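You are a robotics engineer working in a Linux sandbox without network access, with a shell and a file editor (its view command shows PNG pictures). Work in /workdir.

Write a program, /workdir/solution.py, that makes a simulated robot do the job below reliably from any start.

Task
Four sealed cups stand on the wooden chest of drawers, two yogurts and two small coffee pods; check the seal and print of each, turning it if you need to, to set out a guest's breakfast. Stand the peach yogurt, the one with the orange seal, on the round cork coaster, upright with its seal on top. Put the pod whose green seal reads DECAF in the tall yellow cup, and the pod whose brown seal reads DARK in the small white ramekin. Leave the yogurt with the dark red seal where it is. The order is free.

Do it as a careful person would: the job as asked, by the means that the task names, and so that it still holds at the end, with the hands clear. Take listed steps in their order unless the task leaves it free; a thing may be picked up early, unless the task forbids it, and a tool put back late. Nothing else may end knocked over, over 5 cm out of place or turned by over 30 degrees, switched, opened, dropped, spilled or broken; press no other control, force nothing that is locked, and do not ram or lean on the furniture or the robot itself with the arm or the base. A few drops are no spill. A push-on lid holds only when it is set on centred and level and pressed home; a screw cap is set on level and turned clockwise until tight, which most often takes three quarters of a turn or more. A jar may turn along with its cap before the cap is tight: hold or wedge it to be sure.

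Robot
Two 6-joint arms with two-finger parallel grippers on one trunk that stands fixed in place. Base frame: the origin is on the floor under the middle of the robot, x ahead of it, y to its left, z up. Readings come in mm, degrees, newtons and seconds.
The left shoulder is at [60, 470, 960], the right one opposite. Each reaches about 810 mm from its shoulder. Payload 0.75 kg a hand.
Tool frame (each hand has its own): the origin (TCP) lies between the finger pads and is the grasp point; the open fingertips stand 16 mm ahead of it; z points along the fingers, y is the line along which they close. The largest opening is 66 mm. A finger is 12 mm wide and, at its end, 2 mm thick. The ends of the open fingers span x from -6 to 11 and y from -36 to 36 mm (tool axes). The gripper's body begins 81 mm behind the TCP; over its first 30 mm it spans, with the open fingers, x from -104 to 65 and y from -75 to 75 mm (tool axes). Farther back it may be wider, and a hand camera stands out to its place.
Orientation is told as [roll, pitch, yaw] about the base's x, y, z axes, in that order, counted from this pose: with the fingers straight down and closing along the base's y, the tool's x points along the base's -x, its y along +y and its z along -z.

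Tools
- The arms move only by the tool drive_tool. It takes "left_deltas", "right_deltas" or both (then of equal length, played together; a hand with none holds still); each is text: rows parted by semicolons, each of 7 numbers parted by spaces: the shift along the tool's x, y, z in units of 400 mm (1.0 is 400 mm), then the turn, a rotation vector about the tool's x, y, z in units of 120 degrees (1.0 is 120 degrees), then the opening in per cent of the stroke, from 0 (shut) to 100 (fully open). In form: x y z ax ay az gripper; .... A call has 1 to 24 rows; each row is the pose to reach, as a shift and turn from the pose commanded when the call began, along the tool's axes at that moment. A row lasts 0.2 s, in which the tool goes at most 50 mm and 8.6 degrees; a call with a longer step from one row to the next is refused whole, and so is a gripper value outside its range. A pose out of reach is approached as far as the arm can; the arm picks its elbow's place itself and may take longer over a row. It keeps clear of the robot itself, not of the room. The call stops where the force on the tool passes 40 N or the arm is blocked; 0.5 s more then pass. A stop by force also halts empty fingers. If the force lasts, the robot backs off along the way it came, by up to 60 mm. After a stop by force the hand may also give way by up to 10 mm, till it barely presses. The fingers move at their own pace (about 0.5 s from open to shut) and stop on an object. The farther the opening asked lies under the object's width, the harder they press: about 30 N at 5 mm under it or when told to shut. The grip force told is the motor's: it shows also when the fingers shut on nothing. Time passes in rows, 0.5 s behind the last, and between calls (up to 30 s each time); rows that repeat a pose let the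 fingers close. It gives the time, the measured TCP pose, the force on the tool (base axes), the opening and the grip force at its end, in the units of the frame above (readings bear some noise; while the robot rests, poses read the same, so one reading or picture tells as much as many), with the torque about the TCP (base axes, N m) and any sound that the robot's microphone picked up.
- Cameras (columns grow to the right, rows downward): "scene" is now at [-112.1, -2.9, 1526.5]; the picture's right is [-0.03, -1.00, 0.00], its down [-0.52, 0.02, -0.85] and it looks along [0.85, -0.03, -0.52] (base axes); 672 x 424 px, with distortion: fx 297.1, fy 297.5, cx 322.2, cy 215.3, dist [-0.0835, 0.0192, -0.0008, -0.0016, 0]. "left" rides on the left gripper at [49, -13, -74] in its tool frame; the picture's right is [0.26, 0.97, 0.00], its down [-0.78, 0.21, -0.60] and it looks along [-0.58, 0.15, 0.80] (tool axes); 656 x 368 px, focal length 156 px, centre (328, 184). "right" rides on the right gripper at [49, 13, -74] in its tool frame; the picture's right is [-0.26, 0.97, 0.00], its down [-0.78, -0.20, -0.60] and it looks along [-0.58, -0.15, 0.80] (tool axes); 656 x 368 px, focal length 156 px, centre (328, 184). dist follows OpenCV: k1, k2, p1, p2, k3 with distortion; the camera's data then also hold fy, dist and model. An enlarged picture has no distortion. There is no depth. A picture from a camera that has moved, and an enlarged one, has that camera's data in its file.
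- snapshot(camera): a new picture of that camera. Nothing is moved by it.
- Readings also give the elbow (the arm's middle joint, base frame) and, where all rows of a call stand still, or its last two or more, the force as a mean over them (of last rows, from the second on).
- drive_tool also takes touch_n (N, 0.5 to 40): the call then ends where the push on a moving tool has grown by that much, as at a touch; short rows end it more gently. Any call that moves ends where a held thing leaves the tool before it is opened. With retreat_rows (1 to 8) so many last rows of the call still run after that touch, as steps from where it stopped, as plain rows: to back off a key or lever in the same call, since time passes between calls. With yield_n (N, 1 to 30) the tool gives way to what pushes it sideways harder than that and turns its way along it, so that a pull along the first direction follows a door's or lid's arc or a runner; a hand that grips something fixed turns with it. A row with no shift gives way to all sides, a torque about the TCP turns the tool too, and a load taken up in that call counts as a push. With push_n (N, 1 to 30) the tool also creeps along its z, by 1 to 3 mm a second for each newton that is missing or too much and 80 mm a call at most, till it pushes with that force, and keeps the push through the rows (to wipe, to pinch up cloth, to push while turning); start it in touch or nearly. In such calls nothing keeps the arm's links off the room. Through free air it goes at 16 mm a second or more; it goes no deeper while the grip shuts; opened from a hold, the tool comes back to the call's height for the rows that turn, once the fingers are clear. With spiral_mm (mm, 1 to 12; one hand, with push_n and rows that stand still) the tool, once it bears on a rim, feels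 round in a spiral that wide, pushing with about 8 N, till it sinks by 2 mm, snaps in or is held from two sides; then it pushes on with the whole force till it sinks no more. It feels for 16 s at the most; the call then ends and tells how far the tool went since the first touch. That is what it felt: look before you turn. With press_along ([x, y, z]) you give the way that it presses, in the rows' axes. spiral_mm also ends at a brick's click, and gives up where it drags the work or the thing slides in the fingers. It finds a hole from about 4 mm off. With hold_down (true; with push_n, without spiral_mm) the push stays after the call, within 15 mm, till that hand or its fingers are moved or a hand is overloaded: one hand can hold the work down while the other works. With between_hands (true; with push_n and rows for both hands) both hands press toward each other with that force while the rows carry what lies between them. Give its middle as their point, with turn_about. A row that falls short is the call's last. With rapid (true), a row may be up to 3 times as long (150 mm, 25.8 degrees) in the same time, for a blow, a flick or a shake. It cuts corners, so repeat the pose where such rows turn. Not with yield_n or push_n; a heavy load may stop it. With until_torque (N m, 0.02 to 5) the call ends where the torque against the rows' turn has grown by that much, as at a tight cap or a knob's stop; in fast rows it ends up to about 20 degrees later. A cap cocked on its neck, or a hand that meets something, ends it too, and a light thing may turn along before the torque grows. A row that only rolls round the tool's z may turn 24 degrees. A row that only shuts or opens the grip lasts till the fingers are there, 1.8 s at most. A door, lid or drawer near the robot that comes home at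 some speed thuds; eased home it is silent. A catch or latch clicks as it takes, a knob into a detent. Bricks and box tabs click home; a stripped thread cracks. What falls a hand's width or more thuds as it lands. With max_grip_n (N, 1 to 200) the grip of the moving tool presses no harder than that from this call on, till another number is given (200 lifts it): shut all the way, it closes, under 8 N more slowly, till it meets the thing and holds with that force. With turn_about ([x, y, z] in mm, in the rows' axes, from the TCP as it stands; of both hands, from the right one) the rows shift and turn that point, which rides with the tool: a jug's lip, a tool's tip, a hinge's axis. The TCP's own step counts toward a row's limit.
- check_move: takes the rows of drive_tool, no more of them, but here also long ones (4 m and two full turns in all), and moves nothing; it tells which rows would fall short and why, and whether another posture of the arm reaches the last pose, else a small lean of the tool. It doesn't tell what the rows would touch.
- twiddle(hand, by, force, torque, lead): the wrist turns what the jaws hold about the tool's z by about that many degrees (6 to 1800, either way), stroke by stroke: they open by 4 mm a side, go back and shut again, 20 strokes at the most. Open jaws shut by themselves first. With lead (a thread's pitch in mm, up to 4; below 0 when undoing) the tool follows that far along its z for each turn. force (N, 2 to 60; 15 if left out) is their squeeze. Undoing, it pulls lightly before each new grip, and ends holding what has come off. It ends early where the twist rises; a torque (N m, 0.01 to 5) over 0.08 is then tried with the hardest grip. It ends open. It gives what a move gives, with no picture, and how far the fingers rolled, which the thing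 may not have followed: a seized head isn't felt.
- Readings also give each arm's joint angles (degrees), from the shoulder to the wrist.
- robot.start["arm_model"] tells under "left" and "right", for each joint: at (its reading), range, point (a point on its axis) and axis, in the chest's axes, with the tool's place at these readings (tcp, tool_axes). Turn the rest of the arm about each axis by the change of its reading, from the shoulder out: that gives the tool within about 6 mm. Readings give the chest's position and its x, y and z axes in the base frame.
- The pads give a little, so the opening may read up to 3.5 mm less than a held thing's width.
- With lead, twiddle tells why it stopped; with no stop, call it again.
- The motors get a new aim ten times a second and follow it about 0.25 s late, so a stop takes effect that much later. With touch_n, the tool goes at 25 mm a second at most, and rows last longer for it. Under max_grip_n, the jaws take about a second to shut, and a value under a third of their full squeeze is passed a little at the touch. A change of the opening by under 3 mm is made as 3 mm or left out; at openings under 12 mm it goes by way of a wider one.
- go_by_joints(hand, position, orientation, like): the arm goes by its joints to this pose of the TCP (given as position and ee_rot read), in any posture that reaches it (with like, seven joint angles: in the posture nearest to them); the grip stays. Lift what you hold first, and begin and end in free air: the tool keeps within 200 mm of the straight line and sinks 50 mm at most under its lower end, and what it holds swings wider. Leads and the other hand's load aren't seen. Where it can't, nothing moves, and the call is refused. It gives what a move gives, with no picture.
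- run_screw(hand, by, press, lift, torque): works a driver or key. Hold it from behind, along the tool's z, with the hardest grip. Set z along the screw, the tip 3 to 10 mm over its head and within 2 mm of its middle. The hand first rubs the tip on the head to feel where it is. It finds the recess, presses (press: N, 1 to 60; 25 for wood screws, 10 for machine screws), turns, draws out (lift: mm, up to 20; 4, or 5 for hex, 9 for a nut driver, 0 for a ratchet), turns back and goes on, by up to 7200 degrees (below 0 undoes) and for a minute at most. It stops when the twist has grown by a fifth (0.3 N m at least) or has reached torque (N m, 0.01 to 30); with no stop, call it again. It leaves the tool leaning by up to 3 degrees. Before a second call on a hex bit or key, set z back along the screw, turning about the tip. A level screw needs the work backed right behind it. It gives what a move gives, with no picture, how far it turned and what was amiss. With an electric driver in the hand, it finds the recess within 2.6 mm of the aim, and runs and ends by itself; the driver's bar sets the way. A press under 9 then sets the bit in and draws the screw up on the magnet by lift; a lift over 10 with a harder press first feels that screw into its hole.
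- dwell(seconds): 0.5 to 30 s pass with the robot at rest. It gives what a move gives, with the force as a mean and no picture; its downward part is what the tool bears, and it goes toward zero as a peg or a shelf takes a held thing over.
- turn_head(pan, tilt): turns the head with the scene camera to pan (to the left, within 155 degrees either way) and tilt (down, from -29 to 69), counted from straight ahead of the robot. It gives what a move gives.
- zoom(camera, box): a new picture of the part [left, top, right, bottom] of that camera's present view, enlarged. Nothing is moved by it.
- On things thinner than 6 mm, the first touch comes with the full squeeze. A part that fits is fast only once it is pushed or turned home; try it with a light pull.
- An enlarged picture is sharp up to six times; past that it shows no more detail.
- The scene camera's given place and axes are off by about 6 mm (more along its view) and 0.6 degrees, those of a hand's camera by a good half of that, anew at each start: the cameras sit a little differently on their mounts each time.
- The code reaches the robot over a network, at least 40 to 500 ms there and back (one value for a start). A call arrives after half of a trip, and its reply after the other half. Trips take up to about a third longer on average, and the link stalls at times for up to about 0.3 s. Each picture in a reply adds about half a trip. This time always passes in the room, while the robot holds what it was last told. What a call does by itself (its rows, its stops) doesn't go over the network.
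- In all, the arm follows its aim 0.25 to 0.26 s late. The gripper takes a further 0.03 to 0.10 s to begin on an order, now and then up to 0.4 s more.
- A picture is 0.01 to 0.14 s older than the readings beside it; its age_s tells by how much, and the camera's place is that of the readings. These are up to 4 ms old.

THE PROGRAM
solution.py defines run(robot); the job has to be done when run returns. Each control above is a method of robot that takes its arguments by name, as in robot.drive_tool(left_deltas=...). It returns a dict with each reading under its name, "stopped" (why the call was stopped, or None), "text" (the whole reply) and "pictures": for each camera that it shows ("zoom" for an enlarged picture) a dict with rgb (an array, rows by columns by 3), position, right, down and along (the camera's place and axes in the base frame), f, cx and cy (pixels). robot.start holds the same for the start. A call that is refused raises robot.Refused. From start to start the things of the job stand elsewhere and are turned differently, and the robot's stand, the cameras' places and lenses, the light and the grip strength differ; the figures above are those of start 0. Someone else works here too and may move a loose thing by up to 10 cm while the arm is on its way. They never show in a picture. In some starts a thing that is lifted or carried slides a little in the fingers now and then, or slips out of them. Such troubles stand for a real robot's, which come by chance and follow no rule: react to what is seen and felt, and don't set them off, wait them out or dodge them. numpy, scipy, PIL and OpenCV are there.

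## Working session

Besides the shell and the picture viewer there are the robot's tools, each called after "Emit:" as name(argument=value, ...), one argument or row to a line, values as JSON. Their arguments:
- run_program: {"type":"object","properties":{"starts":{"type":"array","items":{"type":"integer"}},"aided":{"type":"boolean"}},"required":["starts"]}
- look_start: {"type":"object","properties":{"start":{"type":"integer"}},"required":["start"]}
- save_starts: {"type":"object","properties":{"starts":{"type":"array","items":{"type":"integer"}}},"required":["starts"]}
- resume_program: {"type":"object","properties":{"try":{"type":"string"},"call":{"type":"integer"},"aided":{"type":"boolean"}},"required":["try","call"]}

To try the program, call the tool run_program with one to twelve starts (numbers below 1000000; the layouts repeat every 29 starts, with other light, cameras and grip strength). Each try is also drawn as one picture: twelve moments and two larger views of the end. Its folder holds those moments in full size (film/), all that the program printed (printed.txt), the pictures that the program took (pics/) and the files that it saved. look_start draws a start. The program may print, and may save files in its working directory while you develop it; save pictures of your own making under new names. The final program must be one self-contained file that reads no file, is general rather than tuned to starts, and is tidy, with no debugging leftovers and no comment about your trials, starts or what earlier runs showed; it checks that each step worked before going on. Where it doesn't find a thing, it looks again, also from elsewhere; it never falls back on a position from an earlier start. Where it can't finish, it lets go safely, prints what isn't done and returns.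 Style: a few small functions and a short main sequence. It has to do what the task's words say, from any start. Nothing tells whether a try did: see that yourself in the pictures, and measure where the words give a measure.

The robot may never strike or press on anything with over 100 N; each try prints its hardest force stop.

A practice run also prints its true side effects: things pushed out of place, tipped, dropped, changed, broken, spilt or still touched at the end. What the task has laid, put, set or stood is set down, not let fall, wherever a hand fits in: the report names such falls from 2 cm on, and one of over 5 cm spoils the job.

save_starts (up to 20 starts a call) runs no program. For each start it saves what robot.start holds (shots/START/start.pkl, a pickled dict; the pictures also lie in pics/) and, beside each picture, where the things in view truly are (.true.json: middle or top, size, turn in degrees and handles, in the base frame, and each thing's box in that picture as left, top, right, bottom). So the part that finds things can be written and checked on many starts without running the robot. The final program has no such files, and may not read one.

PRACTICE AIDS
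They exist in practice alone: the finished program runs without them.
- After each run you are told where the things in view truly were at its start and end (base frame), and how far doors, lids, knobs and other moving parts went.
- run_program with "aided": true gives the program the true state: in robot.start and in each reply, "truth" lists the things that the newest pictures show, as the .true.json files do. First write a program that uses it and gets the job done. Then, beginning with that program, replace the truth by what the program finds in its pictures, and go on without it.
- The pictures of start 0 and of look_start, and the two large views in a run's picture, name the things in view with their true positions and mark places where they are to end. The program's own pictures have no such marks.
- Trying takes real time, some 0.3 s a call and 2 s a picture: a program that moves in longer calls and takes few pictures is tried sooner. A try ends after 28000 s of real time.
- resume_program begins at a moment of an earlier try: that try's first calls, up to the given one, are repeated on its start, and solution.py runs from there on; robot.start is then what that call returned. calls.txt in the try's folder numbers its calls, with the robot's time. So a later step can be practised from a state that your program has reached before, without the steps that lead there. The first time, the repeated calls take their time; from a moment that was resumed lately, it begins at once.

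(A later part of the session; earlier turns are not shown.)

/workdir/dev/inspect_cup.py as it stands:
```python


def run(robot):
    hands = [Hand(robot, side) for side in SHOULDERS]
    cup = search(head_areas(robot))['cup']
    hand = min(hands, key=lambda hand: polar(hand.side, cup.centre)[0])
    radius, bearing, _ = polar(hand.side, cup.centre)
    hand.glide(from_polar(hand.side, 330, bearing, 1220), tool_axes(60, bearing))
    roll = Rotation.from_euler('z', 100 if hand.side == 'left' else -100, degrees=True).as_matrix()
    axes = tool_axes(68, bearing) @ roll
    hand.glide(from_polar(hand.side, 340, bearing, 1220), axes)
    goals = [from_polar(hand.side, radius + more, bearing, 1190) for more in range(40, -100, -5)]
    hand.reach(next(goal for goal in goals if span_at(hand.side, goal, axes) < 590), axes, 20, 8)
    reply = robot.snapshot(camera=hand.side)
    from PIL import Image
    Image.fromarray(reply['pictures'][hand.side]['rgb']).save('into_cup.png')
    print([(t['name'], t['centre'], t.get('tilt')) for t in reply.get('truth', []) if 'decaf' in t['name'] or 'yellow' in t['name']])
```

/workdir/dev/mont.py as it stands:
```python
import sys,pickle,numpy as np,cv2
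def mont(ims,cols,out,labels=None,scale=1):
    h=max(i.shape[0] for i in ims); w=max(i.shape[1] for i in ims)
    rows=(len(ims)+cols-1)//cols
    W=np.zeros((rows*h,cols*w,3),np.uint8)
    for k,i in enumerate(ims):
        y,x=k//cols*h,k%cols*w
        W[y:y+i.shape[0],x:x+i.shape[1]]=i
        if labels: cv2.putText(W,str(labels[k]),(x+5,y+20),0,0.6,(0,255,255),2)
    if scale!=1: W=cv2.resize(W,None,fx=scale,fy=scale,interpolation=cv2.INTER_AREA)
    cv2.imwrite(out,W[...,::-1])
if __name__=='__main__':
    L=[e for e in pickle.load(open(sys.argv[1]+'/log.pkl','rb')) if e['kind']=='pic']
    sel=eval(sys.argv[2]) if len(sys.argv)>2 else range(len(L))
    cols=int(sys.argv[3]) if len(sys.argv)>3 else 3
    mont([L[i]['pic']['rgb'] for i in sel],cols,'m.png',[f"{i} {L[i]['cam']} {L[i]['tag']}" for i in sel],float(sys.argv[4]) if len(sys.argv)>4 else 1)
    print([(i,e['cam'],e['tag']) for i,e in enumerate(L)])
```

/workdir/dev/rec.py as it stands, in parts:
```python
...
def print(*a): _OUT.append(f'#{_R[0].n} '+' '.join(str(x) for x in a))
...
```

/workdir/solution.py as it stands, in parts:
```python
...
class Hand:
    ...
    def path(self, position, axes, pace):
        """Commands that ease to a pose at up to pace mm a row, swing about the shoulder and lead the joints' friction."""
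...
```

Emit:
resume_program(
  try="runs/024_start3021",
  call=107,
  aided=true,
)

```text
start 3021: the program ran to its end; ended at 244 s after 11 calls; force stops 0; side effects: none; picture: runs/031_start3021/film.png
truly, at the start (base frame, mm): peach yogurt cup middle [360.0, 80.0, 1033.0], turned 90.0 degrees; cork coaster middle [375.0, 207.0, 1004.0], turned -174.0 degrees; decaf coffee pod middle [347.0, 305.0, 1021.0], turned 36.0 degrees; yellow child cup middle [520.0, 47.0, 1043.0], turned -54.0 degrees; dark coffee pod middle [354.0, -165.0, 1021.0], turned 61.0 degrees; ramekin middle [370.0, -20.0, 1021.0], turned 90.0 degrees; orange napkin middle [528.0, 229.0, 1001.0], its own corners [[389.0, 371.0, 1001.0], [386.0, 100.0, 1001.0], [659.0, 92.0, 1001.0], [662.0, 363.0, 1001.0]], 100% lying open; pantry right door middle [305.0, 766.0, 1044.0], turned to 0.0 degrees (shut 0.0, open 100.0); cherry yogurt cup middle [500.0, -100.0, 1033.0], turned 90.0 degrees; blue napkin middle [528.0, -111.0, 1000.0], its own corners [[389.0, 31.0, 1001.0], [386.0, -240.0, 1001.0], [659.0, -248.0, 1002.0], [662.0, 23.0, 1002.0]], 100% lying open
truly, at the end (base frame, mm): peach yogurt cup middle [373.0, 208.0, 1039.0], turned 103.0 degrees; cork coaster middle [375.0, 207.0, 1004.0], turned -174.0 degrees; decaf coffee pod middle [512.0, 43.0, 1026.0], turned 30.0 degrees; yellow child cup middle [515.0, 43.0, 1043.0], turned -60.0 degrees; dark coffee pod middle [374.0, -24.0, 1026.0], turned 68.0 degrees; ramekin middle [371.0, -21.0, 1021.0], turned 90.0 degrees; cherry yogurt cup middle [500.0, -100.0, 1033.0], turned 90.0 degrees; blue napkin middle [528.0, -111.0, 1001.0], its own corners [[389.0, 31.0, 1001.0], [386.0, -240.0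, 1001.0], [659.0, -247.0, 1002.0], [662.0, 23.0, 1002.0]], 100% lying open; orange napkin middle [528.0, 229.0, 1001.0], its own corners [[389.0, 370.0, 1001.0], [386.0, 100.0, 1001.0], [659.0, 92.0, 1001.0], [662.0, 363.0, 1001.0]], 100% lying open; linen chest top drawer middle [424.0, 60.0, 862.0], slid to 0.0 (shut 0.0, open 280.0)
truly, parts that move: pantry right door turns from 0 (shut) to 100 (open) degrees: 0 at the start, 0 to 0 on the way, 0 at the end; linen chest top drawer slides from 0 (shut) to 280 (open) mm: 0 at the start, 0 to 0 on the way, 0 at the end; linen chest second drawer slides from 0 (shut) to 280 (open) mm: -0 at the start, -0 to -0 on the way, -0 at the end
[('decaf coffee pod', [512.0, 43.0, 1026.0], 1), ('yellow child cup', [515.0, 43.0, 1043.0], 1)]
```

Emit:
resume_program(
  try="runs/023_start3020",
  call=107,
  aided=true,
)

```text
start 3020: the program ran to its end; ended at 204 s after 12 calls; force stops 0; side effects: none; picture: runs/032_start3020/film.png
truly, at the start (base frame, mm): peach yogurt cup middle [360.0, 80.0, 1033.0], turned 90.0 degrees; cork coaster middle [373.0, 180.0, 1004.0], turned 90.0 degrees; decaf coffee pod middle [355.0, 316.0, 1021.0], turned -112.0 degrees; yellow child cup middle [599.0, 43.0, 1043.0], turned -28.0 degrees; dark coffee pod middle [349.0, -160.0, 1021.0], turned -88.0 degrees; ramekin middle [370.0, -20.0, 1021.0], turned 90.0 degrees; orange napkin middle [528.0, 229.0, 1001.0], its own corners [[389.0, 370.0, 1001.0], [386.0, 100.0, 1001.0], [659.0, 92.0, 1001.0], [662.0, 363.0, 1001.0]], 100% lying open; pantry right door middle [305.0, 766.0, 1044.0], turned to 0.0 degrees (shut 0.0, open 100.0); cherry yogurt cup middle [500.0, -100.0, 1033.0], turned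 90.0 degrees
truly, at the end (base frame, mm): peach yogurt cup middle [369.0, 174.0, 1039.0], turned 91.0 degrees; cork coaster middle [373.0, 180.0, 1004.0], turned 90.0 degrees; decaf coffee pod middle [600.0, 44.0, 1026.0], turned -110.0 degrees; yellow child cup middle [598.0, 43.0, 1043.0], turned -30.0 degrees; dark coffee pod middle [371.0, -23.0, 1026.0], turned -79.0 degrees; ramekin middle [370.0, -20.0, 1021.0], turned 91.0 degrees; cherry yogurt cup middle [500.0, -100.0, 1033.0], turned 90.0 degrees; blue napkin middle [528.0, -111.0, 1000.0], its own corners [[389.0, 31.0, 1001.0], [386.0, -240.0, 1001.0], [659.0, -248.0, 1002.0], [662.0, 23.0, 1002.0]], 100% lying open; orange napkin middle [528.0, 229.0, 1001.0], its own corners [[389.0, 370.0, 1001.0], [386.0, 100.0, 1001.0], [659.0, 92.0, 1001.0], [662.0, 363.0, 1001.0]], 100% lying open; linen chest top drawer middle [424.0, 60.0, 862.0], slid to 0.0 (shut 0.0, open 280.0)
truly, parts that move: pantry right door turns from 0 (shut) to 100 (open) degrees: 0 at the start, 0 to 0 on the way, 0 at the end; linen chest top drawer slides from 0 (shut) to 280 (open) mm: 0 at the start, 0 to 0 on the way, 0 at the end; linen chest second drawer slides from 0 (shut) to 280 (open) mm: -0 at the start, -0 to -0 on the way, -0 at the end
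[('decaf coffee pod', [600.0, 44.0, 1026.0], 1), ('yellow child cup', [598.0, 43.0, 1043.0], 1)]
```

Emit:
resume_program(
  try="runs/023_start3019",
  call=101,
  aided=true,
)

```text
start 3019: the program ran to its end; ended at 195 s after 9 calls; force stops 0; side effects: none; picture: runs/033_start3019/film.png
truly, at the start (base frame, mm): peach yogurt cup middle [360.0, 80.0, 1033.0], turned 90.0 degrees; cork coaster middle [381.0, 202.0, 1004.0], turned 95.0 degrees; decaf coffee pod middle [344.0, 323.0, 1021.0], turned -50.0 degrees; yellow child cup middle [475.0, 72.0, 1043.0], turned -87.0 degrees; dark coffee pod middle [360.0, -201.0, 1021.0], turned 4.0 degrees; ramekin middle [382.0, -38.0, 1021.0], turned -53.0 degrees; orange napkin middle [528.0, 229.0, 1001.0], its own corners [[389.0, 371.0, 1001.0], [386.0, 100.0, 1001.0], [659.0, 92.0, 1001.0], [662.0, 363.0, 1001.0]], 100% lying open; pantry right door middle [305.0, 766.0, 1044.0], turned to 0.0 degrees (shut 0.0, open 100.0); cherry yogurt cup middle [500.0, -100.0, 1033.0], turned 90.0 degrees
truly, at the end (base frame, mm): peach yogurt cup middle [375.0, 206.0, 1039.0], turned 104.0 degrees; cork coaster middle [378.0, 204.0, 1004.0], turned 94.0 degrees; decaf coffee pod middle [475.0, 73.0, 1026.0], turned -69.0 degrees; yellow child cup middle [476.0, 75.0, 1043.0], turned -89.0 degrees; dark coffee pod middle [383.0, -37.0, 1027.0], turned 12.0 degrees; ramekin middle [382.0, -38.0, 1021.0], turned -53.0 degrees; cherry yogurt cup middle [500.0, -100.0, 1033.0], turned 90.0 degrees; blue napkin middle [528.0, -111.0, 1000.0], its own corners [[389.0, 31.0, 1001.0], [386.0, -240.0, 1001.0], [659.0, -248.0, 1002.0], [662.0, 23.0, 1002.0]], 100% lying open; orange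 napkin middle [528.0, 229.0, 1001.0], its own corners [[389.0, 371.0, 1001.0], [386.0, 100.0, 1001.0], [659.0, 92.0, 1001.0], [662.0, 363.0, 1001.0]], 100% lying open; linen chest top drawer middle [424.0, 60.0, 862.0], slid to 0.0 (shut 0.0, open 280.0)
truly, parts that move: pantry right door turns from 0 (shut) to 100 (open) degrees: 0 at the start, 0 to 0 on the way, 0 at the end; linen chest top drawer slides from 0 (shut) to 280 (open) mm: 0 at the start, 0 to 0 on the way, 0 at the end; linen chest second drawer slides from 0 (shut) to 280 (open) mm: -0 at the start, -0 to -0 on the way, -0 at the end
[('decaf coffee pod', [475.0, 73.0, 1026.0], 1), ('yellow child cup', [476.0, 75.0, 1043.0], 1)]
```

Emit:
resume_program(
  try="runs/023_start3018",
  call=107,
  aided=true,
)

```text
start 3018: the program ran to its end; ended at 213 s after 10 calls; force stops 0; side effects: none; picture: runs/034_start3018/film.png
truly, at the start (base frame, mm): peach yogurt cup middle [375.0, 90.0, 1033.0], turned -10.0 degrees; cork coaster middle [364.0, 211.0, 1004.0], turned 115.0 degrees; decaf coffee pod middle [357.0, 313.0, 1021.0], turned 90.0 degrees; yellow child cup middle [505.0, 74.0, 1043.0], turned 57.0 degrees; dark coffee pod middle [347.0, -191.0, 1021.0], turned 46.0 degrees; ramekin middle [362.0, -53.0, 1020.0], turned -134.0 degrees; orange napkin middle [528.0, 229.0, 1001.0], its own corners [[389.0, 371.0, 1001.0], [386.0, 100.0, 1000.0], [659.0, 92.0, 1001.0], [662.0, 363.0, 1001.0]], 100% lying open; pantry right door middle [305.0, 766.0, 1044.0], turned to 0.0 degrees (shut 0.0, open 100.0); cherry yogurt cup middle [500.0, -100.0, 1033.0], turned 90.0 degrees
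truly, at the end (base frame, mm): peach yogurt cup middle [366.0, 210.0, 1039.0], turned -15.0 degrees; cork coaster middle [363.0, 212.0, 1004.0], turned 115.0 degrees; decaf coffee pod middle [503.0, 72.0, 1026.0], turned 29.0 degrees; yellow child cup middle [504.0, 75.0, 1043.0], turned 60.0 degrees; dark coffee pod middle [365.0, -57.0, 1026.0], turned 46.0 degrees; ramekin middle [362.0, -53.0, 1020.0], turned -134.0 degrees; cherry yogurt cup middle [500.0, -100.0, 1033.0], turned 90.0 degrees; blue napkin middle [528.0, -111.0, 1000.0], its own corners [[389.0, 31.0, 1001.0], [386.0, -240.0, 1001.0], [659.0, -248.0, 1002.0], [662.0, 23.0, 1002.0]], 100% lying open; orange napkin middle [528.0, 229.0, 1001.0], its own corners [[389.0, 370.0, 1001.0], [386.0, 100.0, 1001.0], [659.0, 92.0, 1001.0], [662.0, 363.0, 1001.0]], 100% lying open; linen chest top drawer middle [424.0, 60.0, 862.0], slid to 0.0 (shut 0.0, open 280.0)
truly, parts that move: pantry right door turns from 0 (shut) to 100 (open) degrees: 0 at the start, 0 to 0 on the way, 0 at the end; linen chest top drawer slides from 0 (shut) to 280 (open) mm: 0 at the start, 0 to 0 on the way, 0 at the end; linen chest second drawer slides from 0 (shut) to 280 (open) mm: -0 at the start, -0 to -0 on the way, -0 at the end
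[('decaf coffee pod', [503.0, 72.0, 1026.0], 1), ('yellow child cup', [504.0, 75.0, 1043.0], 1)]
```

Emit:
resume_program(
  try="runs/023_start3017",
  call=104,
  aided=true,
)

```text
start 3017: the program ran to its end; ended at 214 s after 10 calls; force stops 0; side effects: none; picture: runs/035_start3017/film.png
truly, at the start (base frame, mm): peach yogurt cup middle [360.0, 130.0, 1033.0], turned 90.0 degrees; cork coaster middle [373.0, 230.0, 1004.0], turned 90.0 degrees; decaf coffee pod middle [340.0, 414.0, 1021.0], turned 38.0 degrees; yellow child cup middle [507.0, 86.0, 1043.0], turned 131.0 degrees; dark coffee pod middle [347.0, -119.0, 1021.0], turned -87.0 degrees; ramekin middle [370.0, 30.0, 1021.0], turned 90.0 degrees; orange napkin middle [528.0, 279.0, 1001.0], its own corners [[389.0, 420.0, 1001.0], [386.0, 150.0, 1001.0], [659.0, 142.0, 1001.0], [662.0, 413.0, 1001.0]], 100% lying open; pantry right door middle [305.0, 816.0, 1044.0], turned to 0.0 degrees (shut 0.0, open 100.0)
truly, at the end (base frame, mm): peach yogurt cup middle [372.0, 230.0, 1039.0], turned 103.0 degrees; cork coaster middle [372.0, 229.0, 1003.0], turned 90.0 degrees; yellow child cup middle [505.0, 82.0, 1043.0], turned 135.0 degrees; dark coffee pod middle [370.0, 29.0, 1026.0], turned -85.0 degrees; ramekin middle [370.0, 30.0, 1021.0], turned 90.0 degrees; cherry yogurt cup middle [500.0, -50.0, 1033.0], turned 90.0 degrees; blue napkin middle [528.0, -61.0, 1000.0], its own corners [[389.0, 81.0, 1001.0], [386.0, -190.0, 1001.0], [659.0, -198.0, 1002.0], [662.0, 73.0, 1002.0]], 100% lying open; orange napkin middle [528.0, 279.0, 1001.0], its own corners [[389.0, 421.0, 1001.0], [386.0, 150.0, 1001.0], [659.0, 142.0, 1001.0], [662.0, 413.0,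 1001.0]], 100% lying open; linen chest top drawer middle [424.0, 110.0, 862.0], slid to 0.0 (shut 0.0, open 280.0)
truly, parts that move: pantry right door turns from 0 (shut) to 100 (open) degrees: 0 at the start, 0 to 0 on the way, 0 at the end; linen chest top drawer slides from 0 (shut) to 280 (open) mm: 0 at the start, 0 to 0 on the way, 0 at the end; linen chest second drawer slides from 0 (shut) to 280 (open) mm: -0 at the start, -0 to -0 on the way, -0 at the end
[('yellow child cup', [505.0, 82.0, 1043.0], 1)]
```

Emit:
resume_program(
  try="runs/023_start3016",
  call=106,
  aided=true,
)

```text
start 3016: the program ran to its end; ended at 224 s after 10 calls; force stops 0; side effects: none; picture: runs/036_start3016/film.png
truly, at the start (base frame, mm): peach yogurt cup middle [360.0, 30.0, 1033.0], turned 90.0 degrees; cork coaster middle [373.0, 130.0, 1004.0], turned 90.0 degrees; decaf coffee pod middle [351.0, 253.0, 1021.0], turned 157.0 degrees; yellow child cup middle [484.0, 24.0, 1043.0], turned -51.0 degrees; dark coffee pod middle [346.0, -187.0, 1021.0], turned 165.0 degrees; ramekin middle [370.0, -70.0, 1021.0], turned 90.0 degrees; orange napkin middle [528.0, 179.0, 1001.0], its own corners [[389.0, 321.0, 1001.0], [386.0, 50.0, 1001.0], [659.0, 42.0, 1001.0], [662.0, 313.0, 1001.0]], 100% lying open; pantry right door middle [305.0, 716.0, 1044.0], turned to 0.0 degrees (shut 0.0, open 100.0); cherry yogurt cup middle [500.0, -150.0, 1033.0], turned 90.0 degrees; blue napkin middle [528.0, -161.0, 1000.0], its own corners [[389.0, -19.0, 1001.0], [386.0, -290.0, 1001.0], [659.0, -298.0, 1002.0], [662.0, -27.0, 1002.0]], 100% lying open
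truly, at the end (base frame, mm): peach yogurt cup middle [373.0, 132.0, 1039.0], turned 92.0 degrees; cork coaster middle [373.0, 130.0, 1004.0], turned 91.0 degrees; decaf coffee pod middle [487.0, 25.0, 1026.0], turned 151.0 degrees; yellow child cup middle [485.0, 25.0, 1043.0], turned -49.0 degrees; dark coffee pod middle [374.0, -70.0, 1026.0], turned 171.0 degrees; ramekin middle [371.0, -71.0, 1021.0], turned 90.0 degrees; cherry yogurt cup middle [500.0, -150.0, 1033.0], turned 90.0 degrees; blue napkin middle [528.0, -161.0, 1000.0], its own corners [[389.0, -19.0, 1001.0], [386.0, -290.0, 1001.0], [659.0, -298.0, 1002.0], [662.0, -27.0, 1002.0]], 100% lying open; orange napkin middle [528.0, 179.0, 1001.0], its own corners [[389.0, 320.0, 1001.0], [386.0, 50.0, 1001.0], [659.0, 42.0, 1001.0], [662.0, 313.0, 1001.0]], 100% lying open; linen chest top drawer middle [424.0, 10.0, 862.0], slid to 0.0 (shut 0.0, open 280.0)
truly, parts that move: pantry right door turns from 0 (shut) to 100 (open) degrees: 0 at the start, 0 to 0 on the way, 0 at the end; linen chest top drawer slides from 0 (shut) to 280 (open) mm: 0 at the start, 0 to 0 on the way, 0 at the end; linen chest second drawer slides from 0 (shut) to 280 (open) mm: -0 at the start, -0 to -0 on the way, -0 at the end
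[('decaf coffee pod', [487.0, 25.0, 1026.0], 1), ('yellow child cup', [485.0, 25.0, 1043.0], 1)]
```

Emit:
resume_program(
  try="runs/023_start2027",
  call=107,
  aided=true,
)

```text
start 2027: the program ran to its end; ended at 240 s after 10 calls; force stops 0; side effects: none; picture: runs/037_start2027/film.png
truly, at the start (base frame, mm): peach yogurt cup middle [410.0, 78.0, 1033.0], turned 89.0 degrees; cork coaster middle [373.0, 180.0, 1004.0], turned 90.0 degrees; decaf coffee pod middle [347.0, 299.0, 1021.0], turned -82.0 degrees; yellow child cup middle [583.0, 43.0, 1043.0], turned -50.0 degrees; dark coffee pod middle [340.0, -185.0, 1021.0], turned 57.0 degrees; ramekin middle [388.0, -56.0, 1021.0], turned -5.0 degrees; orange napkin middle [528.0, 229.0, 1001.0], its own corners [[389.0, 371.0, 1001.0], [386.0, 100.0, 1001.0], [659.0, 92.0, 1001.0], [662.0, 363.0, 1001.0]], 100% lying open; pantry right door middle [305.0, 766.0, 1044.0], turned to 0.0 degrees (shut 0.0, open 100.0); cherry yogurt cup middle [500.0, -100.0, 1033.0], turned 90.0 degrees
truly, at the end (base frame, mm): peach yogurt cup middle [370.0, 183.0, 1039.0], turned 91.0 degrees; cork coaster middle [372.0, 180.0, 1004.0], turned 89.0 degrees; decaf coffee pod middle [584.0, 38.0, 1026.0], turned -87.0 degrees; yellow child cup middle [583.0, 40.0, 1043.0], turned -49.0 degrees; dark coffee pod middle [390.0, -57.0, 1027.0], turned 65.0 degrees; ramekin middle [388.0, -56.0, 1021.0], turned -5.0 degrees; cherry yogurt cup middle [500.0, -100.0, 1033.0], turned 90.0 degrees; blue napkin middle [528.0, -111.0, 1000.0], its own corners [[389.0, 31.0, 1001.0], [386.0, -240.0, 1001.0], [659.0, -248.0, 1002.0], [662.0, 23.0, 1002.0]], 100% lying open; orange napkin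 middle [528.0, 229.0, 1001.0], its own corners [[389.0, 371.0, 1001.0], [386.0, 100.0, 1001.0], [659.0, 92.0, 1001.0], [662.0, 363.0, 1001.0]], 100% lying open; linen chest top drawer middle [424.0, 60.0, 862.0], slid to 0.0 (shut 0.0, open 280.0)
truly, parts that move: pantry right door turns from 0 (shut) to 100 (open) degrees: 0 at the start, 0 to 0 on the way, 0 at the end; linen chest top drawer slides from 0 (shut) to 280 (open) mm: 0 at the start, 0 to 0 on the way, 0 at the end; linen chest second drawer slides from 0 (shut) to 280 (open) mm: -0 at the start, -0 to -0 on the way, -0 at the end
[('decaf coffee pod', [584.0, 38.0, 1026.0], 1), ('yellow child cup', [583.0, 40.0, 1043.0], 1)]
```

```bash
cd /workdir && cp dev/final_v9.py solution.py && cmp solution.py runs/024_start3035/solution.py && echo restored; ls runs/035_start3017 runs/035_start3017/pics; python3 - <<'E'
import sys,glob; sys.path.insert(0,'/workdir/dev')
import cv2
from mont import mont
fs=sorted(glob.glob('/workdir/runs/0[23]*/into_cup.png')); print(len(fs))
fs=[f for f in fs if any(k in f for k in('3017','3016','3020','3031'))]
mont([cv2.imread(f)[...,::-1].copy() for f in fs],2,'/workdir/m.png',[f.split('start')[1][:4] for f in fs],1.3)
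E
```

```text
restored
runs/035_start3017:
calls.txt
film
film.png
into_cup.png
pics
printed.txt
solution.py

runs/035_start3017/pics:
128_zoom.json
128_zoom.png
129_scene.json
129_scene.png
130_zoom.json
130_zoom.png
131_zoom.json
131_zoom.png
132_zoom.json
132_zoom.png
139_left.json
139_left.png
13
```

View /workdir/m.png

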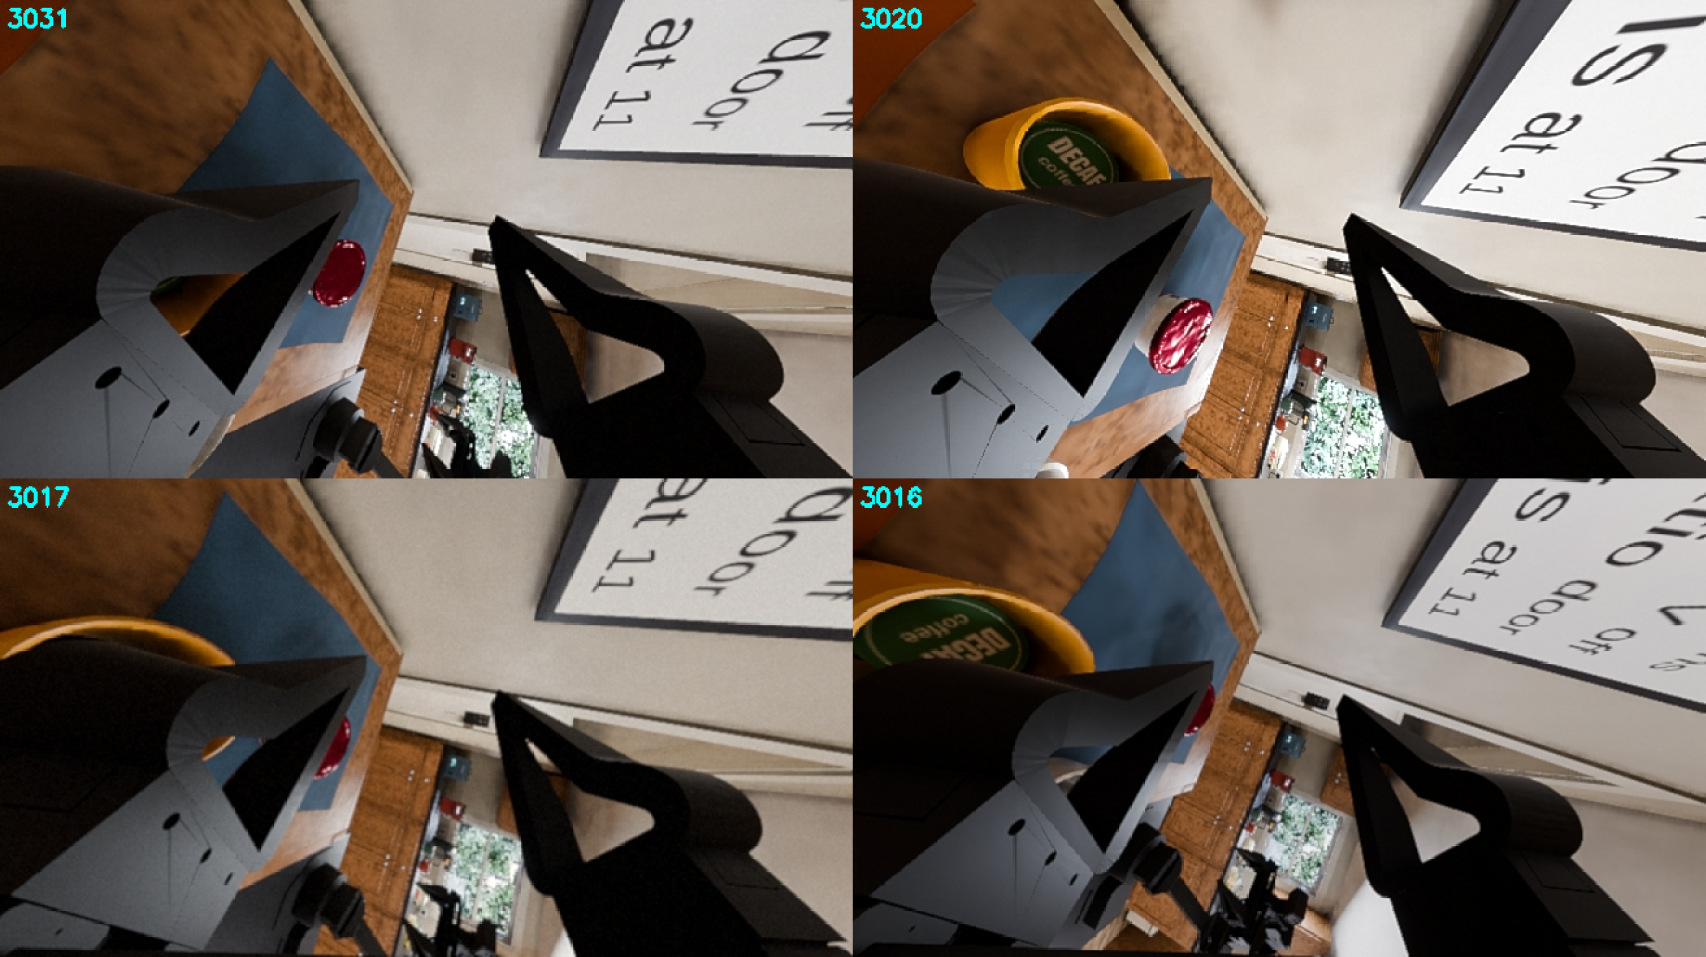

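```bash
cd /workdir && sed -i 's/range(40, -100, -5)/range(-15, -100, -5)/' dev/inspect_cup.py && cat dev/final_v9.py dev/inspect_cup.py > solution.py && echo ok
```

```text
ok
```

Emit:
resume_program(
  try="runs/023_start3017",
  call=104,
  aided=true,
)

```text
start 3017: the program ran to its end; ended at 212 s after 9 calls; force stops 0; side effects: none; picture: runs/038_start3017/film.png
truly, at the start (base frame, mm): peach yogurt cup middle [360.0, 130.0, 1033.0], turned 90.0 degrees; cork coaster middle [373.0, 230.0, 1004.0], turned 90.0 degrees; decaf coffee pod middle [340.0, 414.0, 1021.0], turned 38.0 degrees; yellow child cup middle [507.0, 86.0, 1043.0], turned 131.0 degrees; dark coffee pod middle [347.0, -119.0, 1021.0], turned -87.0 degrees; ramekin middle [370.0, 30.0, 1021.0], turned 90.0 degrees; orange napkin middle [528.0, 279.0, 1001.0], its own corners [[389.0, 420.0, 1001.0], [386.0, 150.0, 1001.0], [659.0, 142.0, 1001.0], [662.0, 413.0, 1001.0]], 100% lying open; pantry right door middle [305.0, 816.0, 1044.0], turned to 0.0 degrees (shut 0.0, open 100.0)
truly, at the end (base frame, mm): peach yogurt cup middle [372.0, 230.0, 1039.0], turned 103.0 degrees; cork coaster middle [372.0, 229.0, 1003.0], turned 90.0 degrees; decaf coffee pod middle [503.0, 82.0, 1027.0], turned 14.0 degrees; yellow child cup middle [505.0, 82.0, 1043.0], turned 135.0 degrees; dark coffee pod middle [370.0, 29.0, 1026.0], turned -85.0 degrees; ramekin middle [370.0, 30.0, 1021.0], turned 90.0 degrees; cherry yogurt cup middle [500.0, -50.0, 1033.0], turned 90.0 degrees; blue napkin middle [528.0, -61.0, 1000.0], its own corners [[389.0, 81.0, 1001.0], [386.0, -190.0, 1001.0], [659.0, -198.0, 1002.0], [662.0, 73.0, 1002.0]], 100% lying open; orange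 napkin middle [528.0, 279.0, 1001.0], its own corners [[389.0, 421.0, 1001.0], [386.0, 150.0, 1001.0], [659.0, 142.0, 1001.0], [662.0, 413.0, 1001.0]], 100% lying open; linen chest top drawer middle [424.0, 110.0, 862.0], slid to 0.0 (shut 0.0, open 280.0)
truly, parts that move: pantry right door turns from 0 (shut) to 100 (open) degrees: 0 at the start, 0 to 0 on the way, 0 at the end; linen chest top drawer slides from 0 (shut) to 280 (open) mm: 0 at the start, 0 to 0 on the way, 0 at the end
[('decaf coffee pod', [503.0, 82.0, 1027.0], 1), ('yellow child cup', [505.0, 82.0, 1043.0], 1)]
```

```bash
cd /workdir && cp dev/final_v9.py solution.py && for d in runs/023_* runs/024_*; do cmp $d/solution.py solution.py || echo DIFFERS $d; done; python3 -c "import solution; print(solution.run)"; grep -nE "open\(|truth|pickle|\.save|imwrite|print\(" solution.py; grep -c "^def run" solution.py; tail -12 solution.py; rm -rf __pycache__
```

```text
<function run at 0x7fb956f3ec00>
826:                print(f'Not done: {job.name} to {job.target}; {reason}.')
1


def run(robot):
    robot.turn_head(pan=5, tilt=42)
    hands = [Hand(robot, side) for side in SHOULDERS]
    failed = [job for job in JOBS if finish(robot, hands, job)]
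    things = search(head_areas(robot))
    for job in JOBS:
        if job in failed or not is_done(job, things, True):
            reason = finish(robot, hands, job)
            if reason:
                print(f'Not done: {job.name} to {job.target}; {reason}.')
```

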